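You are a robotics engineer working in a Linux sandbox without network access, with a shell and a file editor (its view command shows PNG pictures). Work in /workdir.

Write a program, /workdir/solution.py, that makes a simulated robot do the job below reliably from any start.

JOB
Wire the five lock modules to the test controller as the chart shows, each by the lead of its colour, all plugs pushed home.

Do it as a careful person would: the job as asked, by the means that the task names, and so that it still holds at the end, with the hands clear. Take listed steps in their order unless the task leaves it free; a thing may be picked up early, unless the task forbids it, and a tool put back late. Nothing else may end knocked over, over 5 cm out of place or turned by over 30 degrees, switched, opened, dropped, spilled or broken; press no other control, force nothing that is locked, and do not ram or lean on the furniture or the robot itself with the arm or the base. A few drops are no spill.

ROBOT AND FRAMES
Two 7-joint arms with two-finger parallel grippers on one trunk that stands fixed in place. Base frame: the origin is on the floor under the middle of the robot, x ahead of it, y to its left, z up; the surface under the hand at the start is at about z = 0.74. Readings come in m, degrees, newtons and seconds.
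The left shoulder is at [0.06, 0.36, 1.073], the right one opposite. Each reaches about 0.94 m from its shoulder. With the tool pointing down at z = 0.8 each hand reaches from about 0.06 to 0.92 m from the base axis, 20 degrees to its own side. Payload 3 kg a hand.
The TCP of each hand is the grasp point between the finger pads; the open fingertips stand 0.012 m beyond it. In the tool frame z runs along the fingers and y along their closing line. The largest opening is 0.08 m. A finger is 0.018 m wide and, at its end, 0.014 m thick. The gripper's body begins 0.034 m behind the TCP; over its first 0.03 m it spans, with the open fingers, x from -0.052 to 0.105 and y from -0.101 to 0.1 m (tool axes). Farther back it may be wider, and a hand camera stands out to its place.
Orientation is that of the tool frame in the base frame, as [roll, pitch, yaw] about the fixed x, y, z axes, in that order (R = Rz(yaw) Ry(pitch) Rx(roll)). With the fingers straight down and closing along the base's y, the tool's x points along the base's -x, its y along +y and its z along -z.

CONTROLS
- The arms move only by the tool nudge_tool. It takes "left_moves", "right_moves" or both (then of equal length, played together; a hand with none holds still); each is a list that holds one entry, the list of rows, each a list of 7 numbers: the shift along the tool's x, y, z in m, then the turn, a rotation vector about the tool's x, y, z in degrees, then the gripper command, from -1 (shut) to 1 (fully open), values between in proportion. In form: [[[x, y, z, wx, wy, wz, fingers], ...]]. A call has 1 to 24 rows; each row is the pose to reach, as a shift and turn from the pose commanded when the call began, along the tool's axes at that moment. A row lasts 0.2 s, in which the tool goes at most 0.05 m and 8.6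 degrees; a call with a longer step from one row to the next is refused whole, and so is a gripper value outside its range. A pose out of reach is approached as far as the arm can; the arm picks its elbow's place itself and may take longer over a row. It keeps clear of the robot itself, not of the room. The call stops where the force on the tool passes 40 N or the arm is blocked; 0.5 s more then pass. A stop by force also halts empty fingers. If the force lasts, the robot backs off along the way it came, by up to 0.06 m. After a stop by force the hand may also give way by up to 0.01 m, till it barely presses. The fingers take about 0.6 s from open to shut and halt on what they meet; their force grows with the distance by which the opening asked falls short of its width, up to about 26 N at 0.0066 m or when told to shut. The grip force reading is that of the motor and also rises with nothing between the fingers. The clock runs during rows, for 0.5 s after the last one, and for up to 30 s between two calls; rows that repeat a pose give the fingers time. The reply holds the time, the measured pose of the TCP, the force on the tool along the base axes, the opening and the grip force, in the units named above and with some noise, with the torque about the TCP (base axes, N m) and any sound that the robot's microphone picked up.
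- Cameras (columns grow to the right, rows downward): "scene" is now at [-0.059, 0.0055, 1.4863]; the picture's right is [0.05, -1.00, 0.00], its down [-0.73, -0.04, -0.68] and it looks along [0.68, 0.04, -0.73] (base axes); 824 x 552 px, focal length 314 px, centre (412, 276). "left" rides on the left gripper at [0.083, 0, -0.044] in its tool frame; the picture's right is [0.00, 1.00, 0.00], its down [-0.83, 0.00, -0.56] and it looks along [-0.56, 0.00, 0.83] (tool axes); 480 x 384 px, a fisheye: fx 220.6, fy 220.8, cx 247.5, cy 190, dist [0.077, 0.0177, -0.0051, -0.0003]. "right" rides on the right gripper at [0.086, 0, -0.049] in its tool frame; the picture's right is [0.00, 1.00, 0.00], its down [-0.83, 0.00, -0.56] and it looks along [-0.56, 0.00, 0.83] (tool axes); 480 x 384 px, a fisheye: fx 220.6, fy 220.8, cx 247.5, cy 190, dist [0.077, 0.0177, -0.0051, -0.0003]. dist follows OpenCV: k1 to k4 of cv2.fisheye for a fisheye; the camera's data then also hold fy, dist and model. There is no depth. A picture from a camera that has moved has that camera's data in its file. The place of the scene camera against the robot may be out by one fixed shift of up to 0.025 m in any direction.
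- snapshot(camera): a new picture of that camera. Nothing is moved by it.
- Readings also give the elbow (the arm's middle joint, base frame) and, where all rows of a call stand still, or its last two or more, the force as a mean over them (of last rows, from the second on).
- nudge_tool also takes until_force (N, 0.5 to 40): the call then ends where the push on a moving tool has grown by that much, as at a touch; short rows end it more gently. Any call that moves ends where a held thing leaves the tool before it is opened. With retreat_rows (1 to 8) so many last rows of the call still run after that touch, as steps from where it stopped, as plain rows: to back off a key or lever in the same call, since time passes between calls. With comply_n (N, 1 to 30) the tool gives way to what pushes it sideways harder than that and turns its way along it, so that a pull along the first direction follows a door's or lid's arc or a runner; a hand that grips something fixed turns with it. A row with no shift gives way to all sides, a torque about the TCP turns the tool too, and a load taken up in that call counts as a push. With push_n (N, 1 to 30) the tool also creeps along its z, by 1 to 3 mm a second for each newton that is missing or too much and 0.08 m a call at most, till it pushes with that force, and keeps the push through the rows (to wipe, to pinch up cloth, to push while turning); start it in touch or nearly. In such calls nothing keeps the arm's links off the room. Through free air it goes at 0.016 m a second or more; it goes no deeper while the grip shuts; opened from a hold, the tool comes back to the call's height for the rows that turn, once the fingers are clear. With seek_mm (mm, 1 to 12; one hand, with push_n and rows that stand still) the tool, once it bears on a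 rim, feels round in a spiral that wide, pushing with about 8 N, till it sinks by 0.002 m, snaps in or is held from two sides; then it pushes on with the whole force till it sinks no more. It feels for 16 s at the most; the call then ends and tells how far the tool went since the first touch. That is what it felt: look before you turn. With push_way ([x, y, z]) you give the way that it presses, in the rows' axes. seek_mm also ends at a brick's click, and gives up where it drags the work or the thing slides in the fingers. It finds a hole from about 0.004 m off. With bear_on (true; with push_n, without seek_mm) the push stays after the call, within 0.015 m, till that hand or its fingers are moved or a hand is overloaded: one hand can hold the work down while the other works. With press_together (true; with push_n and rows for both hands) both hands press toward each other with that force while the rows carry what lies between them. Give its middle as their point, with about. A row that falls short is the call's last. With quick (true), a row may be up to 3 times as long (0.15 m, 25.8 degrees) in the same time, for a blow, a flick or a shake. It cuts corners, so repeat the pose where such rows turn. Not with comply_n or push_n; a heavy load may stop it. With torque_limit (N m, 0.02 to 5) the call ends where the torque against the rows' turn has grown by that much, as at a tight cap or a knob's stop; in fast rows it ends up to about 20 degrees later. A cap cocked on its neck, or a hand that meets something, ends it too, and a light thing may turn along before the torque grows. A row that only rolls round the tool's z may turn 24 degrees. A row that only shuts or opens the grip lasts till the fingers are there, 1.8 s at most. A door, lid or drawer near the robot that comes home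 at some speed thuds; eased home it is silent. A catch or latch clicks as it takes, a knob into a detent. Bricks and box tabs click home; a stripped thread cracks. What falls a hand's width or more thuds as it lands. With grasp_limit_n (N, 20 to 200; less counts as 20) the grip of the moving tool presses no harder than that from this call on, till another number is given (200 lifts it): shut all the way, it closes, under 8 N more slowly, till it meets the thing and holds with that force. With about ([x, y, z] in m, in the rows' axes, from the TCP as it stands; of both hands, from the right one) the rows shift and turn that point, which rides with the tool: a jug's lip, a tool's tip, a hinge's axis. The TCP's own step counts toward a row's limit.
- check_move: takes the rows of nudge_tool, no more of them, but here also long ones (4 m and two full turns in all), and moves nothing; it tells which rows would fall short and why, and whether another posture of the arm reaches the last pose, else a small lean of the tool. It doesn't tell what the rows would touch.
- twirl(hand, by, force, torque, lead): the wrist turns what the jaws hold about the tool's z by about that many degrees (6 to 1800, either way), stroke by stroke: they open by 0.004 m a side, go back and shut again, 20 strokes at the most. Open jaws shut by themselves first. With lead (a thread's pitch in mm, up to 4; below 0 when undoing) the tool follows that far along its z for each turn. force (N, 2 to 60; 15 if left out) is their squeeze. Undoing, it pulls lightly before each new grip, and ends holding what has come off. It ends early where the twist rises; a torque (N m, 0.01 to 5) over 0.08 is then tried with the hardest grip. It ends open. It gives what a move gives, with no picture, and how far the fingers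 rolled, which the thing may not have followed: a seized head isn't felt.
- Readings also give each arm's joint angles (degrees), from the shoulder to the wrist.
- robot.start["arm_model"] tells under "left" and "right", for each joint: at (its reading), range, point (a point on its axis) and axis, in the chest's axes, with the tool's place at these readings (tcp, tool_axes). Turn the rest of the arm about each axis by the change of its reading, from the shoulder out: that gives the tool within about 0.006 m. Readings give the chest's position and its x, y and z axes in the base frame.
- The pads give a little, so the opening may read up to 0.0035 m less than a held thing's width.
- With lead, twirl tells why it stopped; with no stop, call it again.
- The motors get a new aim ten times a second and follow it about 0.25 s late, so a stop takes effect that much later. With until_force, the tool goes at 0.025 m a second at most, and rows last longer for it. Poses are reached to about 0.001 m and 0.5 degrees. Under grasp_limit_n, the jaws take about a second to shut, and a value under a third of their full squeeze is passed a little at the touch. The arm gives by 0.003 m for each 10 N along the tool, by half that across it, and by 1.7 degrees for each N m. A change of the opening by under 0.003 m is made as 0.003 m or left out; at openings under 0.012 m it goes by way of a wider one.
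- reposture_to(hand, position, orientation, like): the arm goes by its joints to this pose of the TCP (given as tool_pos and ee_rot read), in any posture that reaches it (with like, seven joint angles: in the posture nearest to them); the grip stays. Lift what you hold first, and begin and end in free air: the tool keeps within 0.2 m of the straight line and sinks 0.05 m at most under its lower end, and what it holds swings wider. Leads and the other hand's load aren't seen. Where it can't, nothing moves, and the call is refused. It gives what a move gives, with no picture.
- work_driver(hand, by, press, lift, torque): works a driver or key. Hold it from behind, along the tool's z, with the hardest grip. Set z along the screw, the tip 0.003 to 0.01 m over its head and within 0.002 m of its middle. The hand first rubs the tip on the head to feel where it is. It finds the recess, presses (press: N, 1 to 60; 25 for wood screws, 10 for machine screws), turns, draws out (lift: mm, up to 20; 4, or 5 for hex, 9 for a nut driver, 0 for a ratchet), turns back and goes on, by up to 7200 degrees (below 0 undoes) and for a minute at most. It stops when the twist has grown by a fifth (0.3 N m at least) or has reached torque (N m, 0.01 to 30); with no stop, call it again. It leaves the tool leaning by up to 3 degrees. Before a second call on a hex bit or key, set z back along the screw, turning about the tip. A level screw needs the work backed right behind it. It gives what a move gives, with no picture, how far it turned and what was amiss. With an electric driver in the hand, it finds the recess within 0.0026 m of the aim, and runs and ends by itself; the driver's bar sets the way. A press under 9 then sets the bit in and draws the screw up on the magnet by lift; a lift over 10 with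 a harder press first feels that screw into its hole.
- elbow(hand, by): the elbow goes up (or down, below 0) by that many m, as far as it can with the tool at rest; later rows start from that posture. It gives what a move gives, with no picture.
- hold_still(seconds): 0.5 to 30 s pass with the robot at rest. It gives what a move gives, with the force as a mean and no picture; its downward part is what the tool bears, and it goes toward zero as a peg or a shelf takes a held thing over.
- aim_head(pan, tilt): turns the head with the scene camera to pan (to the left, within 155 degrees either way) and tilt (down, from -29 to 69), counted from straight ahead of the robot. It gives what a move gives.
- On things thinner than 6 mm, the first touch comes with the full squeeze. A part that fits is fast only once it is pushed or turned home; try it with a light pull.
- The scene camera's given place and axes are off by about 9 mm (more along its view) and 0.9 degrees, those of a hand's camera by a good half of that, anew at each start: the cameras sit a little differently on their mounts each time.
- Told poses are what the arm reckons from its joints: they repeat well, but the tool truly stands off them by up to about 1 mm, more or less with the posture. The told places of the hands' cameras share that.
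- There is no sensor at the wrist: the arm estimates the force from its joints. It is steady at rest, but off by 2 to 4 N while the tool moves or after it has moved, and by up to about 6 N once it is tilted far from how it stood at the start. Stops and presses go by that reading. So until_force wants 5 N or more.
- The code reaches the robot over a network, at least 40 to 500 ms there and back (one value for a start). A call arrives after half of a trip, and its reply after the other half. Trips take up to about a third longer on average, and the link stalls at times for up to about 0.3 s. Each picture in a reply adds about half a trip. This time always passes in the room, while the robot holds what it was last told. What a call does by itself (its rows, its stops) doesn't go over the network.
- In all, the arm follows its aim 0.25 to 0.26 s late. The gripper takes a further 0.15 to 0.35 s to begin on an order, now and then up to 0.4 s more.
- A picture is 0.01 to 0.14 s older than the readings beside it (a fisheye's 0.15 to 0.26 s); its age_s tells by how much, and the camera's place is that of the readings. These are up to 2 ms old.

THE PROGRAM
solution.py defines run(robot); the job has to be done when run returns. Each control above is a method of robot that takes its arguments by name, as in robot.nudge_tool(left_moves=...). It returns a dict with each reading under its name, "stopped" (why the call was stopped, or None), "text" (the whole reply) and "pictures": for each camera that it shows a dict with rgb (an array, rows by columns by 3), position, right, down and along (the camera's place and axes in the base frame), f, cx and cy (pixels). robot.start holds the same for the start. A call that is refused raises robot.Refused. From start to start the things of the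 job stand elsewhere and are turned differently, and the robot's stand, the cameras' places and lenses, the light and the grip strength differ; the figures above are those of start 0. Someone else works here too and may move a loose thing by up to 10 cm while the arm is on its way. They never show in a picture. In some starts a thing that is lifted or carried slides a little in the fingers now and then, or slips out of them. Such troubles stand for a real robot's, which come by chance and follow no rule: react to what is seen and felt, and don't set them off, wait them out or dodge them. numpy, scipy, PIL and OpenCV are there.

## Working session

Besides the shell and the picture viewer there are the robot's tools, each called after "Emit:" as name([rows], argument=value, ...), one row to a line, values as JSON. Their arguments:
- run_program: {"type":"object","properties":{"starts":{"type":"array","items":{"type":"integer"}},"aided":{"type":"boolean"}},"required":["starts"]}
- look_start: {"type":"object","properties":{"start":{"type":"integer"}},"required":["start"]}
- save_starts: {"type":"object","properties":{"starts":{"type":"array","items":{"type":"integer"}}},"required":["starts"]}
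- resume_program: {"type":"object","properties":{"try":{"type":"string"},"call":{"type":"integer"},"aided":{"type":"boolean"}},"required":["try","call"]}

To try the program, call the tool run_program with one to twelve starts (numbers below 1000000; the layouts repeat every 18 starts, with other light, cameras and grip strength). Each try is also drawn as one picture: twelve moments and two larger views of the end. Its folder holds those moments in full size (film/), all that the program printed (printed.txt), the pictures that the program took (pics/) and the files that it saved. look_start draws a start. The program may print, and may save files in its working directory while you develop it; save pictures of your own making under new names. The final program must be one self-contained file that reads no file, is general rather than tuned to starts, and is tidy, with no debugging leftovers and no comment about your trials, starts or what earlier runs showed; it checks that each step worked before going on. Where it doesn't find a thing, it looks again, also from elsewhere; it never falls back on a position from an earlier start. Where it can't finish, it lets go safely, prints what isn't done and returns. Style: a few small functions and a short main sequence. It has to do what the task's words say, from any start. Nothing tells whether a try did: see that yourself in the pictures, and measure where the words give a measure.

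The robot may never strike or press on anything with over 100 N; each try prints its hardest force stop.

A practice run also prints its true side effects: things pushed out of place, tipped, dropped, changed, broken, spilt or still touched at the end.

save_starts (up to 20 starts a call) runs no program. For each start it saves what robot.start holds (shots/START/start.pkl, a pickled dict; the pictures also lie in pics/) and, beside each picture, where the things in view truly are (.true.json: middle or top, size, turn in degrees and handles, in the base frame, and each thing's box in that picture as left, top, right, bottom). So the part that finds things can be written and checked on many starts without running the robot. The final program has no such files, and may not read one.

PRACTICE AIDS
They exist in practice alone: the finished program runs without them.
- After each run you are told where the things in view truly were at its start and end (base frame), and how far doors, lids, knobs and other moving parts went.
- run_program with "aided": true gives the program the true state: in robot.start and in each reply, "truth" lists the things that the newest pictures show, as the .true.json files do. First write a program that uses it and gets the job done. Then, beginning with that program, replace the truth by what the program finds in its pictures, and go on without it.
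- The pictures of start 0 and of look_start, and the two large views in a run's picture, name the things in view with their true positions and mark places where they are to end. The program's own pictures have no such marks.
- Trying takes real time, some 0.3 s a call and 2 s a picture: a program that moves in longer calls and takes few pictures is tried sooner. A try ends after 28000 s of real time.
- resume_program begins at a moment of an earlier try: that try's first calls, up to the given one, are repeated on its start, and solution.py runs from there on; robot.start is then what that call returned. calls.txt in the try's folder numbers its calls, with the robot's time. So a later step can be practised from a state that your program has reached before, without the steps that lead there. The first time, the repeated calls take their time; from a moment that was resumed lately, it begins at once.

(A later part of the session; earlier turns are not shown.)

View /workdir/v/a.png

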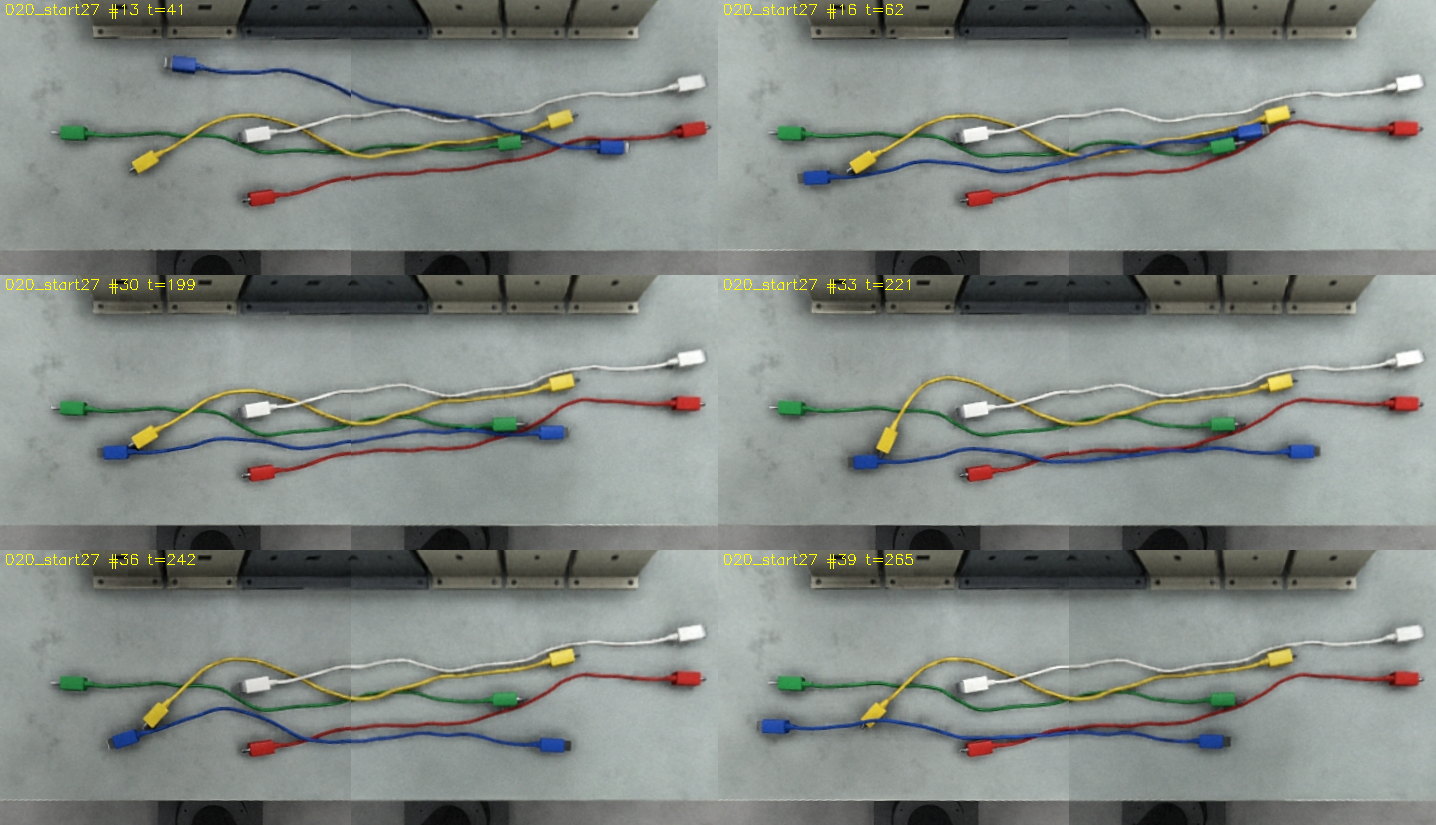

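```bash
cd /workdir && cat build.sh && wc -l src/*.py && cat src/a_geo.py src/b_rig.py src/c_cell.py
```

```text
cd /workdir && cat src/[a-y]_*.py src/dev.py src/z_run.py > solution.py && python3 -m pyflakes solution.py 2>/dev/null; python3 -c "import ast;ast.parse(open('solution.py').read())"
  141 src/a_geo.py
   70 src/b_rig.py
  133 src/c_cell.py
  123 src/d_cal.py
   83 src/dev.py
  144 src/e_see.py
  193 src/f_plan.py
  241 src/g_do.py
   13 src/z_run.py
 1141 total
"""Wires the five lock modules to the test controller.

Work is planned in the bench frame: its origin lies on the table under the controller's middle
socket, x runs into the sockets, y to the left, z up. Lengths are in m, angles in degrees.
"""
import functools
import itertools
import time
from collections import Counter, namedtuple

import cv2
import numpy as np
from scipy import ndimage
from scipy.optimize import least_squares
from scipy.spatial.transform import Rotation

HANDS = {"left": 1, "right": -1}
TABLE_Z, TABLE_EDGE = 0.74, -0.272

# The rig. Cases: (y of the middle, half width, height). Sockets: (y, kind).
CASES = {"FINGER": (0.248, 0.041, 0.065), "KEYPAD": (0.158, 0.042, 0.065),
         "controller": (0.0, 0.110, 0.069), "MOTOR": (-0.1577, 0.041, 0.065),
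         "DOOR": (-0.2407, 0.034, 0.065), "POWER": (-0.3236, 0.041, 0.065)}
SOCKETS = {"FINGER": (0.248, "flat"), "KEYPAD": (0.158, "flat"), "J1": (0.084, "barrel"),
           "J2": (0.042, "flat"), "J3": (0.0, "barrel"), "J4": (-0.042, "flat"),
           "J5": (-0.084, "jack"), "MOTOR": (-0.1577, "barrel"), "DOOR": (-0.2407, "jack"),
           "POWER": (-0.3236, "barrel")}
SOCKET_Z = 0.036
OPENING = {"flat": (0.0135, 0.0055), "barrel": (0.0065, 0.0065), "jack": (0.0047, 0.0047)}
PIN = {"flat": 0.008, "barrel": 0.009, "jack": 0.013}
BODY = np.array([0.027, 0.016, 0.012])

# The chart: each lead's two sockets, the left one first.
WIRING = {"white": ("FINGER", "J2"), "red": ("J1", "MOTOR"), "blue": ("KEYPAD", "J4"),
          "green": ("J5", "DOOR"), "yellow": ("J3", "POWER")}
COLOUR = {name: colour for colour, names in WIRING.items() for name in names}


# ---------------------------------------------------------------- geometry

def frame(position=(0, 0, 0), heading=0.0, pitch=0.0, roll=0.0):
    """A 4x4 pose; a positive pitch raises its x axis."""
    pose = np.eye(4)
    pose[:3, :3] = Rotation.from_euler("xyz", [roll, -pitch, heading], degrees=True).as_matrix()
    pose[:3, 3] = position
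    return pose


def angles(pose):
    """Heading, pitch and roll, as frame() takes them."""
    roll, pitch, heading = Rotation.from_matrix(pose[:3, :3]).as_euler("xyz", degrees=True)
    return np.array([heading, -pitch, roll])


def carry(pose, points):
    return np.asarray(points, float) @ pose[:3, :3].T + pose[:3, 3]


def wrap(angle):
    return (angle + 180.0) % 360.0 - 180.0


def grid(*axes):
    return np.stack(np.meshgrid(*axes, indexing="ij"), -1)


def flat(xs, ys, z):
    return grid(xs, ys, [z])[:, :, 0]


def raised(pose, height):
    return frame((0, 0, height)) @ pose


def at_height(pose, z):
    return raised(pose, z - pose[2, 3])


def apart(a, b):
    return np.linalg.norm(a[:2, 3] - b[:2, 3])


def socket_at(name):
    return np.array([0.0, SOCKETS[name][0], SOCKET_Z])


inv = np.linalg.inv


class View:
    """A picture together with the pose of its camera."""

    def __init__(self, picture, pose):
        self.picture, self.pose = picture, pose
        self.rgb = picture["rgb"].astype(np.float32)
        self.centre = np.array([picture["cx"], picture["cy"]])
        self.focal = np.array([picture["f"], picture.get("fy", picture["f"])])

    def pixels(self, points, pose=None):
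        p = carry(inv(self.pose if pose is None else pose), points)
        if "dist" not in self.picture:
            return self.centre + self.focal * p[..., :2] / p[..., 2:]
        r = np.hypot(p[..., :1], p[..., 1:2]) + 1e-12
        t = np.arctan2(r, p[..., 2:])
        bent = t * np.polyval([*self.picture["dist"][::-1], 1.0], t * t)
        return self.centre + self.focal * p[..., :2] / r * bent

    def sample(self, points, image=None):
        """What the picture shows at a 2-D array of points."""
        uv = self.pixels(points).astype(np.float32)
        return cv2.remap(self.rgb if image is None else image, uv, None, cv2.INTER_LINEAR)

    def colours(self):
        """How strongly each pixel shows each lead's colour; a plug's top reaches about 1."""
        table = self.sample(flat(np.arange(-0.25, -0.03, 0.005), self.pose[1, 3] + np.arange(-0.15, 0.15, 0.005), 0))
        table = np.median(table[table.max(2) > 20], 0)
        rgb, headroom = self.rgb / table, np.clip(0.6 * (250 / table.min() - 1), 0.15, 0.3)
        grey = rgb.mean(2)
        plain = np.where((np.ptp(rgb, axis=2) < 0.25 * grey) & (grey > 0.6), grey, 1.0)
        shade = cv2.dilate(cv2.medianBlur(np.minimum(plain * 128, 255).astype(np.uint8), 81), np.ones((35, 35)))
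        rgb = rgb * 128 / shade[..., None]
        r, g, b = np.moveaxis(np.where(self.rgb > 245, rgb.max(2, keepdims=True), rgb), 2, 0)
        maps = {"red": (r - np.maximum(g, b) - np.abs(g - b)) / 0.7, "green": (g - np.maximum(r, b)) / 0.4,
                "blue": (b - np.maximum(r, g)) / 0.5, "yellow": (np.minimum(r, g) - b) / 0.5}
        maps = {colour: np.clip(m, 0, 1.2) for colour, m in maps.items()}
        white = np.clip((np.min([r, g, b], 0) - 1) / headroom + (self.rgb.min(2) > 249), -0.15, 1)
        return {**maps, "white": np.where(sum(maps.values()) > 0.25, np.float32(-0.15), white)}


def told_pose(picture):
    pose = np.eye(4)
    axes = np.column_stack([picture[k] for k in ("right", "down", "along")])
    pose[:3, :3] = Rotation.from_matrix(axes).as_matrix()
    pose[:3, 3] = picture["position"]
    return pose


class GiveUp(Exception):
    """The job can't be finished."""


# ---------------------------------------------------------------- finding the rig

def rig_pattern(step):
    """Points on and round the rig, with the brightness and warmth that they should show."""
    rows = []
    for y in np.arange(-0.40, 0.33, step):
        case = next((n for n, (mid, half, _) in CASES.items() if abs(y - mid) < half), None)
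        beside = not -0.366 < y < 0.29
        label = case == "controller" and abs((y + 0.021) % 0.042 - 0.021) < 0.015
        if beside:
            rows += [(x, y, 0.0, 0.6, 0.0) for x in (-0.02, 0.0, 0.02)]
            continue
        top = CASES[case][2] if case else 0.065
        front, lid, warm = {None: (0.15, 0.3, 0.0), "controller": (0.25, 0.5, -1.0)}.get(case, (0.45, 0.8, 1.0))
        rows += [(-0.022, y, 0.0, 0.6, 0.0)]
        rows += [(0.0, y, z, front, warm) for z in (0.012, 0.024, 0.043)]
        rows += [(0.0, y, 0.055, *((0.45, 0.0) if label else (front, warm))),
                 (0.013, y, top, *((0.85, 0.0) if label else (lid, warm))), (0.023, y, top, lid, warm)]
        if case in ("KEYPAD", "POWER") and abs(y - CASES[case][0]) < 0.032:
            rows += [(0.044, y, z, 0.1, 0.0) for z in (0.10, 0.13)] if case == "KEYPAD" else [(0.025, y, 0.077, 0.1, 0.0)]
    rows = np.array(rows)
    return rows[:, :3], rows[:, 3:]


def match_rig(view, xs, ys, headings, step):
    """The place (x, y, heading) among the given ones where the view looks most like the rig."""
    points, wanted = rig_pattern(step)
    rgb = cv2.GaussianBlur(view.rgb, (0, 0), 0.8) + 8
    warmth = np.log(rgb[..., 0] / rgb[..., 2])
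    looks = np.dstack([np.log(rgb.mean(2)), np.clip(warmth - np.median(warmth), -0.2, 0.2)])
    wanted = (wanted - wanted.mean(0)) / wanted.std(0)
    shifts = grid(xs, ys, [TABLE_Z]).reshape(-1, 1, 3)
    best = (-1.0, None)
    for heading in headings:
        seen = view.sample(shifts + carry(frame(heading=heading), points), looks)
        seen -= seen.mean(1, keepdims=True)
        score = ((seen * wanted).mean(1) / (seen.std(1) + 0.02)).mean(1)
        k = score.argmax()
        best = max(best, (score[k], (*shifts[k, 0, :2], heading)), key=lambda b: b[0])
    return best[0], np.array(best[1])


def rig_in_scene(view):
    _, (x, y, heading) = match_rig(view, np.arange(0.45, 0.95, 0.012), np.arange(-0.35, 0.35, 0.012),
                                   np.arange(-30, 31, 3.0), 0.014)
    near = np.arange(-0.016, 0.017, 0.002)
    return match_rig(view, x + near, y + near, heading + np.arange(-3, 3.1, 0.5), 0.005)


def rig_from_hand(view):
    """The shift and turn of the bench frame that puts the near sockets on dark spots, or None."""
    light, eye = np.log(cv2.GaussianBlur(view.rgb.mean(2), (0, 0), 0.6) + 4), view.pose[:3, 3]
    ring = [(0, 0, 0), (0, 0.01, 0), (0, -0.01, 0), *grid([0], [-0.007, 0, 0.007], [-0.007, 0.007]).reshape(-1, 3)]
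    points = np.array([socket_at(name) + ring for name in SOCKETS if faces(view, name)])
    shifts = grid(np.arange(-0.055, 0.055, 0.0015), np.arange(-0.055, 0.055, 0.0015), [0]).reshape(-1, 1, 3)
    best, found = 0.55, None
    for heading in np.arange(-4, 4.1, 0.5):
        turn = frame((0, eye[1], 0), heading) @ frame((0, -eye[1], 0))
        seen = view.sample(carry(turn, points.reshape(-1, 3) + shifts), light).reshape(len(shifts), len(points), -1)
        score = np.tanh(np.maximum(seen[..., 1:].min(2) - seen[..., 0], 0) / 0.35).mean(1)
        if score.max() > best:
            best, found = score.max(), turn @ frame(shifts[score.argmax(), 0])
    dbg("hand rig", best)
    return found


def faces(view, name):
    way = socket_at(name) - view.pose[:3, 3]
    return abs(way[1]) < 0.95 * way[0]

# ---------------------------------------------------------------- the robot

TURN_OVER = np.diag([-1.0, 1.0, -1.0, 1.0])


class Cell:
    """The robot in the bench frame. A hand's pose has its origin at the TCP, x pointing away
    from the camera, y along the closing line and z from the fingers up to the wrist."""

    def __init__(self, robot):
        self.robot, self.state = robot, robot.start
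        self.bench = {hand: frame((0, 0, TABLE_Z)) for hand in HANDS}
        self.lens_fix = {hand: np.eye(4) for hand in HANDS}
        self.fingers = {hand: 0.08 for hand in HANDS}
        self.sounds = ""

    def call(self, control, **arguments):
        """Whether the call was accepted and ran to its end."""
        try:
            reply = getattr(self.robot, control)(**arguments)
        except self.robot.Refused:
            dbg("REFUSED", control, __import__("sys").exc_info()[1])
            return False
        self.sounds += str(reply.get("heard", ""))
        self.state = {**self.state, **reply}
        return not reply.get("stopped")

    def heard(self, sound):
        """Whether that sound came up since it was last asked about."""
        before, self.sounds = self.sounds, self.sounds.replace(sound, "")
        return sound in before

    def pose(self, hand):
        tool = np.eye(4)
        tool[:3, :3] = Rotation.from_euler("xyz", self.state[hand + "_ee_rot"], degrees=True).as_matrix()
        tool[:3, 3] = self.state[hand + "_tool_pos"]
        return inv(self.bench[hand]) @ tool @ TURN_OVER

    def is_at(self, hand, pose):
        miss = inv(pose) @ self.pose(hand)
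        return np.linalg.norm(miss[:3, 3]) < 0.005 and np.linalg.norm(angles(miss)) < 4

    def width(self, hand):
        return self.state[hand + "_grip_width"]

    def holds(self, hand):
        return self.fingers[hand] == 0 and self.width(hand) > 0.008

    def rows(self, steps):
        """The arguments of a call; steps holds each moving hand's poses relative to its present one."""
        def row(hand, step):
            step = TURN_OVER @ step @ TURN_OVER
            turn = Rotation.from_matrix(step[:3, :3]).as_rotvec(degrees=True)
            return [*step[:3, 3].tolist(), *turn.tolist(), self.fingers[hand] / 0.04 - 1]

        return {hand + "_moves": [[row(hand, step) for step in poses]] for hand, poses in steps.items()}

    def in_step(self, paths, step, turn_step):
        """Equally many poses for each hand, from where it is through its list of poses."""
        rows = {hand: rows_along([self.pose(hand), *path], step, turn_step) for hand, path in paths.items()}
        count = max(map(len, rows.values()))
        return {hand: [r[k * len(r) // count] for k in range(count)] for hand, r in rows.items()}, count

    def can_follow(self, paths):
        rows, _ = self.in_step(paths, 0.3, 40)
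        reply = self.robot.check_move(**self.rows({hand: inv(self.pose(hand)) @ r for hand, r in rows.items()}))
        dbg_can(reply)
        return "would fall short" not in reply["text"]

    def move(self, paths, step=0.045, **options):
        """Takes each hand through its list of poses; whether they all arrived."""
        rows, count = self.in_step(paths, step, 8)
        ends = {hand: self.pose(hand) for hand in paths}
        for k in range(0, count, 24):
            steps = {hand: inv(ends[hand]) @ r[k:k + 24] for hand, r in rows.items()}
            ends = {hand: r[k:k + 24][-1] for hand, r in rows.items()}
            if not (self.call("nudge_tool", **self.rows(steps), **options) and all(map(self.is_at, ends, ends.values()))):
                dbg_short(self, ends)
                return False
        return True

    def push(self, hand, force, seconds, **options):
        """Presses toward the rig."""
        way = (self.pose(hand) @ TURN_OVER)[0, :3].tolist()
        self.call("nudge_tool", **self.rows({hand: [np.eye(4)] * round(seconds / 0.2)}), push_n=force, push_way=way, **options)

    def grip(self, hand, opening):
        self.fingers[hand] = opening
        self.call("nudge_tool", **self.rows({hand: [np.eye(4)]}))
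        return self.width(hand)

    def unwind(self, hand):
        """Brings the arm back to the posture that it began in, high over its side of the table."""
        rest = frame((-0.16, 0.36 * HANDS[hand], 0.3), 0, -15)
        self.move({hand: [at_height(self.pose(hand), 0.3)]})
        tool = self.bench[hand] @ rest @ TURN_OVER
        dbg("unwind", hand, np.round(self.state[hand + "_joint angles"]).astype(int))
        if not self.call("reposture_to", hand=hand, position=tool[:3, 3].tolist(), like=self.robot.start[hand + "_joint angles"],
                         orientation=Rotation.from_matrix(tool[:3, :3]).as_euler("xyz", degrees=True).tolist()):
            self.move({hand: [rest]})

    def windup(self, hand):
        return np.abs(self.state[hand + "_joint angles"])[[2, 4]].max()

    def travel(self, poses, windup=100):
        """Takes both empty hands to poses in free air, if need be from a fresh posture."""
        paths = {hand: [pose] for hand, pose in poses.items()}
        arrived = max(map(self.windup, HANDS)) < 110 and self.move(paths)
        wound = [hand for hand in HANDS if not arrived or self.windup(hand) > windup]
        for hand in wound:
            self.unwind(hand)
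        return not wound or self.move(paths)

    def look(self, hand):
        """A picture from a hand's camera, once the picture has caught up with the arm."""
        time.sleep(0.25)
        self.call("snapshot", camera=hand)
        picture = self.state["pictures"][hand]
        return View(picture, self.camera(hand, picture))

    def camera(self, hand, picture):
        return inv(self.bench[hand]) @ told_pose(picture) @ self.lens_fix[hand]


def rows_along(poses, step, turn_step):
    """Poses in straight lines through the given ones; the heading never passes through 180."""
    rows = []
    for a, b in zip(poses, poses[1:]):
        shift, turn = b[:3, 3] - a[:3, 3], angles(b) - angles(a)
        count = int(max(np.linalg.norm(shift) / step, np.linalg.norm(turn) / turn_step)) + 1
        rows += [frame(a[:3, 3] + shift * k, *(angles(a) + turn * k)) for k in np.arange(1, count + 1) / count]
    return rows
```

```bash
cd /workdir && cat src/d_cal.py src/e_see.py
```

```text
# ---------------------------------------------------------------- calibration

# Where the hands look at the sockets from, for as long as needed: x, z, the left y, the right y.
SOCKET_LOOKS = ((-0.11, 0.115, 0.14, -0.16), (-0.065, 0.075, 0.02, -0.26), (-0.065, 0.075, 0.21, -0.06),
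                (-0.09, 0.09, 0.10, -0.20), (-0.13, 0.10, 0.18, -0.10), (-0.08, 0.065, 0.06, -0.24))


def pad_points(cell, hand):
    y = cell.width(hand) / 2 + 0.0055
    return carry(cell.pose(hand), [[0.0007, y, -0.003], [0.0007, -y, -0.003]])


def find_pads(views, expected):
    """The pixels of the two pads, which alone are black in all the views, or None."""
    light = cv2.GaussianBlur(np.max([view.rgb.max(2) for view in views], 0), (0, 0), 0.7)
    found = []
    for u, v in views[-1].pixels(expected).astype(int):
        window = light[v - 55:v + 55, u - 45:u + 45]
        dark = np.percentile(window, 4)
        mask = ndimage.binary_opening(window < dark + 0.33 * (np.median(window) - dark), np.ones((3, 3)))
        blobs, _ = ndimage.label(mask)
        sizes = np.bincount(blobs[mask], minlength=2)
        if not 650 < sizes.max() < 2200:
            return None
        found.append(np.array(ndimage.center_of_mass(blobs == sizes.argmax()))[::-1] + (u - 45, v - 55))
    return np.array(found)


def find_socket(view, name, reach=0.007):
    """The middle of an empty socket, in the plane of the rig's face, or None."""
    res, (width, height) = 0.0002, OPENING[SOCKETS[name][1]]
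    points = socket_at(name) + grid([0.0], *(np.arange(-n, n + 1) * res for n in (
        round((reach + width / 2 + 0.002) / res), round((reach + height / 2 + 0.002) / res))))[0]
    light = np.log(view.sample(points).mean(2) + 4)
    model = np.zeros((round(width / res) + 20 | 1, round(height / res) + 20 | 1), np.float32)
    model[10:-10, 10:-10] = -1
    if SOCKETS[name][1] != "flat":
        model[np.linalg.norm(np.indices(model.shape) - len(model) // 2, axis=0) * res > width / 2] = 0
    match = cv2.matchTemplate(light, cv2.GaussianBlur(model, (0, 0), 2.5), cv2.TM_CCOEFF_NORMED)
    i, j = np.unravel_index(match.argmax(), match.shape)
    if match[i, j] < 0.65 or not (0 < i < match.shape[0] - 1 and 0 < j < match.shape[1] - 1):
        return None
    return points[i + model.shape[0] // 2, j + model.shape[1] // 2]


def sockets_seen(view):
    """(view, name, pixel) of the empty sockets that are near and face the camera."""
    points = {name: find_socket(view, name) for name in SOCKETS if faces(view, name)}
    return [(view, name, view.pixels(point)) for name, point in points.items() if point is not None]


def adjust(cell, hand, pads, sockets):
    """Fits the camera's seat and the bench frame to the sightings; gives the error in pixels.

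    pads is (view, base-frame points, pixels); sockets holds (view, name, pixel).
    """
    def misses(p):
        fix, bench = frame(p[:3], *p[3:6]), frame(p[6:9], p[9])
        view, points, pixels = pads
        errors = [view.pixels(points, told_pose(view.picture) @ fix) - pixels]
        errors += [v.pixels(carry(bench, socket_at(name)), told_pose(v.picture) @ fix) - pixel
                   for v, name, pixel in sockets]
        priors = [p[:3] / 0.02, p[3:6] / 0.5, (p[6:] - start[6:]) / [1, 1, np.inf, 100], [(p[8] - TABLE_Z) / 0.0012]]
        return np.concatenate([np.vstack(errors).ravel() / 0.5, *priors])

    start = np.concatenate([np.zeros(6), cell.bench[hand][:3, 3], angles(cell.bench[hand])[:1]])
    fit = least_squares(misses, start, loss="soft_l1", f_scale=2.0, x_scale=[0.002] * 3 + [1] * 3 + [0.002] * 3 + [1])
    cell.lens_fix[hand], cell.bench[hand] = frame(fit.x[:3], *fit.x[3:6]), frame(fit.x[6:9], fit.x[9])
    return 0.5 * np.median(np.abs(fit.fun[:-11]))


def sight_pads(cell):
    """Each hand's pads as its camera shows them over several spots of the table."""
    views, pads = {hand: [] for hand in HANDS}, {}
    for x, y in ((-0.22, 0.22), (-0.17, 0.30), (-0.20, 0.38), (-0.15, 0.42)):
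        cell.move({hand: [frame((x, side * y, 0.075), 0, -15)] for hand, side in HANDS.items()})
        for hand in HANDS:
            views[hand].append(cell.look(hand))
            points = pad_points(cell, hand)
            pixels = find_pads(views[hand], points)
            if len(views[hand]) > 1 and pixels is not None:
                pads[hand] = views[hand][-1], carry(cell.bench[hand], points), pixels
        if len(pads) == 2:
            return pads
    raise GiveUp("the cameras can't be calibrated")


def sight_rig(cell):
    """The bench frame, roughly, as the scene camera shows it."""
    for next_tilt in (40, 55, 47):
        picture = cell.state["pictures"]["scene"]
        score, (x, y, heading) = rig_in_scene(View(picture, told_pose(picture)))
        dbg("scene", score, x, y, heading)
        if score > 0.5:
            return frame((x, y, TABLE_Z), heading)
        cell.call("aim_head", pan=0, tilt=next_tilt)
        cell.call("snapshot", camera="scene")
    raise GiveUp("the controller can't be found")


def calibrate(cell):
    """Finds the rig, and where each hand's camera truly sits, from its pads and the sockets."""
    cell.bench = dict.fromkeys(HANDS, sight_rig(cell))
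    pads, sockets = sight_pads(cell), {hand: [] for hand in HANDS}
    errors = {hand: adjust(cell, hand, pads[hand], []) for hand in HANDS}
    for x, z, *ys in SOCKET_LOOKS:
        cell.move({hand: [frame((x, y, z), 0, 27)] for hand, y in zip(HANDS, ys)})
        for hand in HANDS:
            view = cell.look(hand)
            if not sockets[hand]:
                correction = rig_from_hand(view)
                if correction is None:
                    continue
                cell.bench[hand] = cell.bench[hand] @ correction
                view.pose = cell.camera(hand, view.picture)
            sockets[hand] += sockets_seen(view)
            errors[hand] = adjust(cell, hand, pads[hand], sockets[hand])
            dbg("cal", hand, len(sockets[hand]), errors[hand], cell.lens_fix[hand][:3, 3] * 1000, angles(cell.lens_fix[hand]), cell.bench[hand][:3, 3] * 1000, angles(cell.bench[hand])[0])
        if all(len(sockets[hand]) > 12 and errors[hand] < 0.6 for hand in HANDS):
            return
    raise GiveUp("the sockets can't be made out")



# ---------------------------------------------------------------- seeing the plugs

Plug = namedtuple("Plug", "colour pose view score socket", defaults=[None])


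@functools.cache
def top_kernel(res, heading, width):
    """A filter that answers to a plug's top face: strong inside, and weaker just outside."""
    span = np.arange(-round(0.021 / res), round(0.021 / res) + 1) * res
    local = np.abs(carry(frame(heading=-heading), flat(span, span, 0))[..., :2]) - (BODY[0] / 2, width / 2)

    def within(x, y):
        return np.clip(((x, y) - local) / res + 0.5, 0, 1).prod(2)

    body, w = within(0, 0), 0.003
    parts = [(0.5, body), (0.5, body - within(-w, 0)), (0.5, body - within(0, -w)),
             (-0.5, within(w, 0) - body), (-0.5, within(0, w) - body)]
    return sum(weight * part / part.sum() for weight, part in parts).astype(np.float32)


def cable_behind(view, colour, pose):
    """How plainly a cable of that colour leaves the plug's rear."""
    strip = carry(pose, flat(-np.arange(0.016, 0.046, 0.001), np.arange(-0.015, 0.0151, 0.001), -0.001))
    seen = view.sample(strip, view.colours[colour])
    return (seen[:, 5:-5] - np.maximum(seen[:, :-10], seen[:, 10:])).max(1).mean()


def distinct(plugs):
    """The plainest plugs first, without repeated sightings."""
    plugs = sorted(plugs, key=lambda plug: -plug.score)
    return [a for k, a in enumerate(plugs) if all(apart(a.pose, b.pose) > 0.016 for b in plugs[:k])]


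def clutter(view, colour, points):
    """Whether a lead of another colour shows at each of these points."""
    others = [m > 0.35 for name, m in view.colours.items() if name != colour]
    return view.sample(points, np.any(others, 0).astype(np.float32))


def uncovered(view, colour, points, res):
    """The colour at a grid of points, carried on under other cables that lie across it."""
    def disc(radius):
        return cv2.getStructuringElement(cv2.MORPH_ELLIPSE, (2 * round(radius / res) + 1,) * 2)

    seen = view.sample(points, view.colours[colour])
    covered = cv2.dilate(clutter(view, colour, points), disc(0.001)) > 0.5
    guess = np.maximum(cv2.morphologyEx(seen, cv2.MORPH_CLOSE, disc(0.005)), 0.5 * cv2.dilate(seen, disc(0.004)))
    return np.where(covered, guess, seen)


def find_plugs(view, colour, xs, ys, res):
    """The plugs of a colour that lie on the table, flat or on their side, within those bounds."""
    found = []
    for width, height in (BODY[1:], BODY[:0:-1]):
        points = flat(np.arange(*xs, res), np.arange(*ys, res), height - 0.0005)
        x, y = points[..., 0], points[..., 1]
        on_table = (x > TABLE_EDGE) & ((x < -0.006) | (y > 0.295) | (y < -0.371))
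        seen = uncovered(view, colour, points, res) * on_table
        scores = np.array([cv2.filter2D(seen, -1, top_kernel(res, heading, width), borderType=cv2.BORDER_CONSTANT)
                           for heading in range(0, 180, 10)])
        best = scores.max(0)
        while best.max() > 0.55:
            i, j = np.unravel_index(best.argmax(), best.shape)
            k = scores[:, i, j].argmax()
            before, peak, after = scores[[k - 1, k, (k + 1) % 18], i, j]
            heading = 10 * k + 5 * (before - after) / (before - 2 * peak + after - 1e-9)
            pose = max((frame((*points[i, j, :2], height / 2), heading + turn) for turn in (0, 180)),
                       key=lambda pose: cable_behind(view, colour, pose))
            found.append(Plug(colour, pose, view, peak + 0.6 * min(cable_behind(view, colour, pose), 0.5)))
            best[np.linalg.norm(points - points[i, j], axis=2) < 0.02] = 0
    return distinct(plug for plug in found if colour != "white" or plug.score > 0.85)


def find_cable(view, colour):
    """Poses along a lead's cable, with x along it, where it lies away from the rig."""
    points = flat(np.arange(TABLE_EDGE, -0.08, 0.002), view.pose[1, 3] + np.arange(-0.3, 0.3, 0.002), 0.003)
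    points, poses = points[view.sample(points, view.colours[colour]) > 0.55], []
    for point in points[::4]:
        near = points[np.linalg.norm(points - point, axis=1) < 0.012]
        if len(near) > 10:
            (width, length), ((_, x), (_, y)) = np.linalg.eigh(np.cov(near[:, :2].T))
            if length > 6 * width:
                poses.append(frame(near.mean(0), wrap(2 * np.degrees(np.arctan2(y, x))) / 2))
    return poses


def shows_plug_in(view, name):
    """How plainly a plug of the right colour sticks in that socket."""
    top = socket_at(name) + flat(np.arange(-0.022, -0.005, 0.002), np.arange(-0.005, 0.0051, 0.002), BODY[2] / 2)
    return np.median(view.sample(top, view.colours[COLOUR[name]]))


def loose_ends(views, colour, filled):
    """The loose plugs of a lead, each with the empty socket that it is meant for."""
    sockets = [name for name in WIRING[colour] if name not in filled]
    seated = [frame(socket_at(name) - (0.015, 0, 0)) for name in WIRING[colour] if name in filled]
    seen = distinct(plug for view, ys in zip(views, ((-0.06, 0.55), (-0.55, 0.02))) if sockets
                    for plug in find_plugs(view, colour, (-0.3, 0.04), ys, 0.0015)
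                    if all(apart(plug.pose, pose) > 0.03 for pose in seated))
    seen = sorted(seen[:len(sockets)], key=lambda plug: -plug.pose[1, 3])
    if len(seen) == 1 and seen[0].pose[1, 3] < -0.04:
        sockets = sockets[-1:]
    return [plug._replace(socket=name) for plug, name in zip(seen, sockets)]


def survey(cell, job):
    """Finds out which sockets have a plug in them and where the loose plugs lie; after a miss it
    looks from elsewhere. A plug that snapped in counts as home till one pops out, or till the last look."""
    x, y, z = ((-0.10, 0.20, 0.21), (-0.13, 0.30, 0.18), (-0.10, 0.16, 0.17))[job.misses % 3]
    cell.fingers = dict.fromkeys(HANDS, SIDE_OPENING)
    cell.travel({hand: frame((x, side * y - 0.02, z), 0, -15) for hand, side in HANDS.items()}, windup=40)
    job.views = [cell.look(hand) for hand in HANDS]
    job.filled = {name for name in SOCKETS if max(shows_plug_in(view, name) for view in job.views) > 0.25}
    if cell.heard("pop"):
        job.home = set()
    elif len(job.home) == len(SOCKETS):
        job.home &= job.filled
    job.filled |= job.home
    job.loose = [plug for colour in WIRING for plug in loose_ends(job.views, colour, job.filled)]
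    for plug in job.loose:
        job.places[plug.socket] = plug.pose
        job.rows.setdefault(plug.colour, np.mean([end.pose[0, 3] for end in job.ends(plug.colour)]))
    dbg_survey(cell, job.loose, job.filled, job.views)


def fit_held(view, colour, pose, height):
    """The held plug's pose, raised and pitched from the given one so that it fits the two edges that
    lie across the picture: the front of its top and, unless it is white, the foot of its rear face."""
    def drop(points):
        below, above = (view.sample(points + (0, 0, dz), tint).mean(0) for dz in (-0.0005, 0.0005))
        return (below - above) / (np.abs(below) + np.abs(above) + 40)

    r, g, b = np.moveaxis(cv2.GaussianBlur(view.rgb, (0, 0), 0.6), 2, 0)
    tint = {"red": r - g, "green": g - r, "blue": b - r, "yellow": r - b, "white": b}[colour]
    across = np.array([-0.7, -0.6, -0.5, 0.5, 0.6, 0.7]) * (BODY[1:].sum() - height) / 2
    lifts, pitches, scores = np.arange(-0.008, 0.008, 0.0002), np.arange(-20, 21), []
    for pitch in pitches:
        front, foot = (carry(pose @ frame(pitch=pitch), flat([end * (BODY[0] / 2 - 0.0004)], across, end * (height / 2 + 0.0006)))
                       .reshape(-1, 1, 3) + np.outer(lifts, pose[:3, 2]) for end in (1, -1))
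        scores.append(drop(front) - 0.7 * (colour != "white") * drop(foot) - 7 * np.abs(lifts) - 0.0025 * abs(pitch))
    i, j = np.unravel_index(np.argmax(scores), np.shape(scores))
    return pose @ frame((0, 0, lifts[j]), 0, pitches[i])
```

```bash
cd /workdir && cat src/f_plan.py
```

```text
# ---------------------------------------------------------------- planning

# A side grip holds a plug as it goes into a socket. Its fingers may come down off the plug, at
# entry, and slide to it, brushing other cables aside. The other grips only serve to lay it elsewhere.
Grip = namedtuple("Grip", "cost plug hand pose entry opening turn kinds plugs_in")
SIDE_TILT, SIDE_OPENING, END_OPENING = 12, 0.024, 0.038
GRIP_WAYS = ([(0, entry, [SIDE_TILT, 19]) for entry in (0, 0.012, -0.012, 0.024, -0.024, 0.036)]
             + [(180, 0, [0, 12]), (90, 0, [0, 12, 22]), (-90, 0, [0, 12, 22])])


class Progress:
    """What is known of the job so far."""

    def __init__(self):
        self.filled, self.home, self.rolled = set(), set(), set()
        self.views, self.loose, self.spots, self.tried, self.misses = [], [], [], Counter(), 0
        self.rows, self.places = {}, {name: frame((-0.15, y, 0)) for name, (y, _) in SOCKETS.items()}

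    def next_lead(self):
        """The lead nearest to the rig goes first, unless it keeps giving trouble."""
        colour = min((COLOUR[name] for name in SOCKETS if name not in self.filled),
                     key=lambda colour: (self.tried[colour] // 10, -self.rows.get(colour, -1)))
        self.tried[colour] += 1
        return colour

    def plugged(self, plug):
        self.filled, self.home, self.loose = self.filled | {plug.socket}, self.home | {plug.socket}, self.others(plug)

    def laid(self, plug, spot):
        """In its new place a plug gets a fresh chance."""
        self.spots.append(plug._replace(pose=spot))
        self.places[plug.socket] = spot
        self.rolled.discard(plug.socket)
        self.tried = Counter({kind: count for kind, count in self.tried.items() if kind[:2] != (plug.socket, 0)})

    def ends(self, colour):
        """A lead's loose plugs, the one for the module first."""
        return sorted((plug for plug in self.loose if plug.colour == colour), key=lambda plug: plug.socket not in CASES)

    def others(self, plug):
        return [other for other in self.loose if other.socket != plug.socket]

    def mate(self, plug):
        """The plug at the lead's other end, if that is loose too."""
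        return next((other for other in self.others(plug) if other.colour == plug.colour), None)

    def anchor(self, plug):
        """Where the plug's cable comes from, and how far from there the plug can lie."""
        other_end, = set(WIRING[plug.colour]) - {plug.socket}
        mate = self.mate(plug)
        return (mate.pose, 0.53) if mate else (frame(socket_at(other_end) - (0.06, 0, 0)), 0.39)


def grip_pose(plug_pose, turn=0, tilt=SIDE_TILT, tip=0.005, shift=-0.003):
    """The hand over a lying plug, with the middle of its fingertips at that height."""
    x, y, _ = carry(plug_pose, (shift, 0, 0))
    return frame((x, y, tip), angles(plug_pose)[0] + turn, tilt) @ frame((0, 0, 0.012))


def at_socket(name):
    """The hand as it holds a plug that is home."""
    return raised(grip_pose(frame(socket_at(name) - (BODY[0] / 2, 0, 0))), SOCKET_Z - BODY[2] / 2)


def stance(cell, hand, pose):
    """How far the wrist stands from the shoulder, seen from above, and how far the hand is turned outward."""
    x, y = carry(cell.bench[hand] @ pose, (0, 0, 0.207))[:2] - (0.06, 0.36 * HANDS[hand])
    return np.hypot(x, y), HANDS[hand] * (angles(pose)[0] - np.degrees(np.arctan2(y, x)))


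def reaches(cell, hand, pose):
    distance, twist = stance(cell, hand, pose)
    return distance < 0.78 and -170 < twist < 140 and abs(angles(pose)[0]) < 165


def cramp(cell, hand, pose):
    distance, twist = stance(cell, hand, pose)
    return 4 * max(0.40 - distance, 0) + 0.01 * max(twist - 110, 0)


@functools.cache
def hand_outline(opening):
    fingers = [(x, side * (opening / 2 + y), z) for x in (-0.009, 0.009) for side in (-1, 1)
               for y, z in ((0, -0.012), (0.014, -0.012), (0.014, 0.004), (0.022, 0.012), (0.035, 0.022))]
    parts = [flat([-0.021, 0.021], np.linspace(-0.102, 0.102, 21), 0.034), flat([0.055], [-0.018, 0.018], 0.043),
             flat([-0.115, -0.072], [-0.02, 0.02], 0.04), grid([-0.04, 0.055], [-0.045, 0.045], [0.12, 0.2, 0.3]), np.array(fingers)]
    return np.vstack([part.reshape(-1, 3) for part in parts])


def is_clear(pose, opening, filled, margin=0.004):
    """Whether the hand would be clear of the rig and of the plugs that are in it."""
    x, y, z = carry(pose, hand_outline(opening)).T
    x, at_rig = x + margin, (y > -0.366 - margin) & (y < 0.29 + margin)
    height = np.select([x > 0.08, at_rig & (x > 0.044), at_rig & (x > 0.025), at_rig & (x > 0)], [1, 0.18, 0.095, 0.072])
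    for name in filled:
        height = np.maximum(height, 0.044 * ((x > -0.037) & (np.abs(y - SOCKETS[name][0]) < 0.008 + margin)))
    return bool((z > height).all())


def on_plugs(points, plugs):
    """Whether any of the points lies over one of the plugs."""
    return any((np.abs(carry(inv(plug.pose), points)[..., :2]) < BODY[:2] / 2 + 0.001).all(-1).any() for plug in plugs)


def under_hand(pose, opening):
    """Points on the table between the fingers and under them."""
    level = frame((*carry(pose, (0, 0, -0.012))[:2], 0.008), angles(pose)[0])
    along, out = np.arange(-0.010, 0.0101, 0.002), opening / 2 + np.arange(0, 0.0141, 0.002)
    between = np.arange(-opening / 2 + 0.003, opening / 2 - 0.002, 0.002)
    return carry(level, flat(along, between, 0)), carry(level, flat(along, np.r_[-out, out], 0))


def takers(cell, plug, job):
    """The hands that may take a plug to its socket. A loose lead is carried by both ends at once,
    so that it neither drags nor twists."""
    if job.mate(plug):
        return ["left" if plug.socket == WIRING[plug.colour][0] else "right"]
    return [hand for hand in HANDS if reaches(cell, hand, at_socket(plug.socket))]


def best_grip(cell, plug, job, hands=tuple(HANDS)):
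    """The cheapest way to take a plug, or None."""
    others, found = job.others(plug), []
    span = plug.pose[1, 3] - job.anchor(plug)[0][1, 3]
    lies_well = plug.socket not in job.rolled and (abs(span) > 0.33 or not job.mate(plug))
    turn_to_lay = np.copysign(90, span) - angles(plug.pose)[0]
    for (turn, entry, tilts), hand in itertools.product(GRIP_WAYS, hands):
        opening, shift = (END_OPENING if abs(turn) == 90 else SIDE_OPENING), -0.003 * (turn == 0)
        _, under = under_hand(grip_pose(plug.pose, turn, shift=shift), opening)
        tip = 0.0085 if abs(turn) == 90 else 0.005 + 0.002 * (clutter(plug.view, plug.colour, under).mean() > 0.02)
        for tilt in tilts:
            pose, start = (grip_pose(plug.pose, turn, tilt, tip, shift + s) for s in (0, entry))
            if all(is_clear(p, opening, job.filled) and reaches(cell, hand, p) for p in (pose, start)) \
                    and abs(angles(pose)[0] + turn_to_lay) < 150:
                between, landing = under_hand(start, opening)
                plugs_in = turn == 0 and lies_well and hand in takers(cell, plug, job)
                kinds = [(plug.socket, hand), (plug.socket, turn), (plug.socket, turn, entry)]
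                cost = (12 * min(clutter(plug.view, plug.colour, between).mean(), 0.12) + 1.5 * clutter(plug.view, plug.colour, landing).mean() + 8 * abs(entry)
                        + 3 * on_plugs(landing, others) + 0.8 * on_plugs(under, others) + 1.2 * (not plugs_in)
                        + 0.3 * (abs(turn) == 90) + 0.4 * sum(job.tried[kind] for kind in kinds) + cramp(cell, hand, pose)
                        + 0.2 * (HANDS[hand] * (plug.pose[1, 3] + SOCKETS[plug.socket][0] + 0.04) < 0))
                found.append(Grip(cost, plug, hand, pose, start, opening, turn, kinds, plugs_in))
                break
    return min(found, key=lambda grip: grip.cost, default=None)


def first_things_first(grips):
    """A plug that has to be laid elsewhere is dealt with alone, before its lead is plugged in."""
    return sorted((grip for grip in grips if not grip.plugs_in), key=lambda grip: grip.cost)[:1] or grips


def shut_in(cell, colour, job):
    """Grips on the plugs that this lead's cable would shut in against the rig."""
    left, right = (SOCKETS[name][0] for name in WIRING[colour])
    grips = [best_grip(cell, plug, job) for plug in job.loose
             if plug.colour != colour and plug.pose[0, 3] > -0.105 and right - 0.03 < plug.pose[1, 3] < left + 0.03]
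    return [grip for grip in grips if grip and not grip.plugs_in and not job.tried[grip.kinds[0]]]


def best_pinch(cell, views, colour, near, job, hands=tuple(HANDS)):
    """The hand, and its pose, that takes a lead's cable where it lies free, close to that place; or None."""
    found = []
    for view in views:
        for cable in find_cable(view, colour):
            pose = grip_pose(cable, tilt=0, tip=0.0005, shift=0)
            mess = sum(clutter(view, colour, points).mean() for points in under_hand(pose, SIDE_OPENING))
            found += [(apart(pose, near) + mess + 0.2 * cramp(cell, hand, pose) + 0.05 * stance(cell, hand, pose)[0], hand, pose)
                      for hand in hands if reaches(cell, hand, pose) and is_clear(pose, SIDE_OPENING, job.filled)]
    return min(found, key=lambda pinch: pinch[0])[1:] if found else None


def free_spots(cell, grip, held, job):
    """Poses of the hand that lay its plug ready for a side grip, with the lead drawn out so that
    its twist doesn't roll the plug over; the best first."""
    plug, spots = grip.plug, []
    give = 0.08 if job.mate(plug) else 0.02
    (anchor, length), hands = job.anchor(plug), takers(cell, plug, job)
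    for x, y in grid(np.arange(-0.204, -0.12, 0.011), np.arange(-0.45, 0.451, 0.01)).reshape(-1, 2):
        heading = np.degrees(np.arctan2(y - anchor[1, 3], x - anchor[0, 3]))
        spot = frame((x, y, plug.pose[2, 3]), np.clip(heading, -90, 90))
        pose, slack = spot @ inv(held), length - apart(spot, anchor)
        if -give < slack < 0.25 and reaches(cell, grip.hand, pose) and is_clear(pose, END_OPENING, job.filled):
            bed, room = (carry(spot, flat(np.arange(-a, a, 0.002), np.arange(-b, b, 0.002), -0.002))
                         for a, b in ((0.022, 0.012), (0.035, 0.034)))
            mess = 8 * clutter(plug.view, plug.colour, bed).mean() + 3 * clutter(plug.view, plug.colour, room).mean()
            retake = grip_pose(frame((x, y, 0), heading))
            strain = min((cramp(cell, hand, retake) for hand in hands if reaches(cell, hand, retake)), default=1)
            used = sum(old.socket == plug.socket and apart(old.pose, spot) < 0.04 for old in job.spots)
            spots.append((mess + 3 * on_plugs(room, job.others(plug)) + 3 * apart(spot, plug.pose)
                          + max(20 * (slack - 0.012), -3 * slack, 0) + 3 * strain + used, pose))
    return [pose for _, pose in sorted(spots, key=lambda spot: spot[0])]
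```

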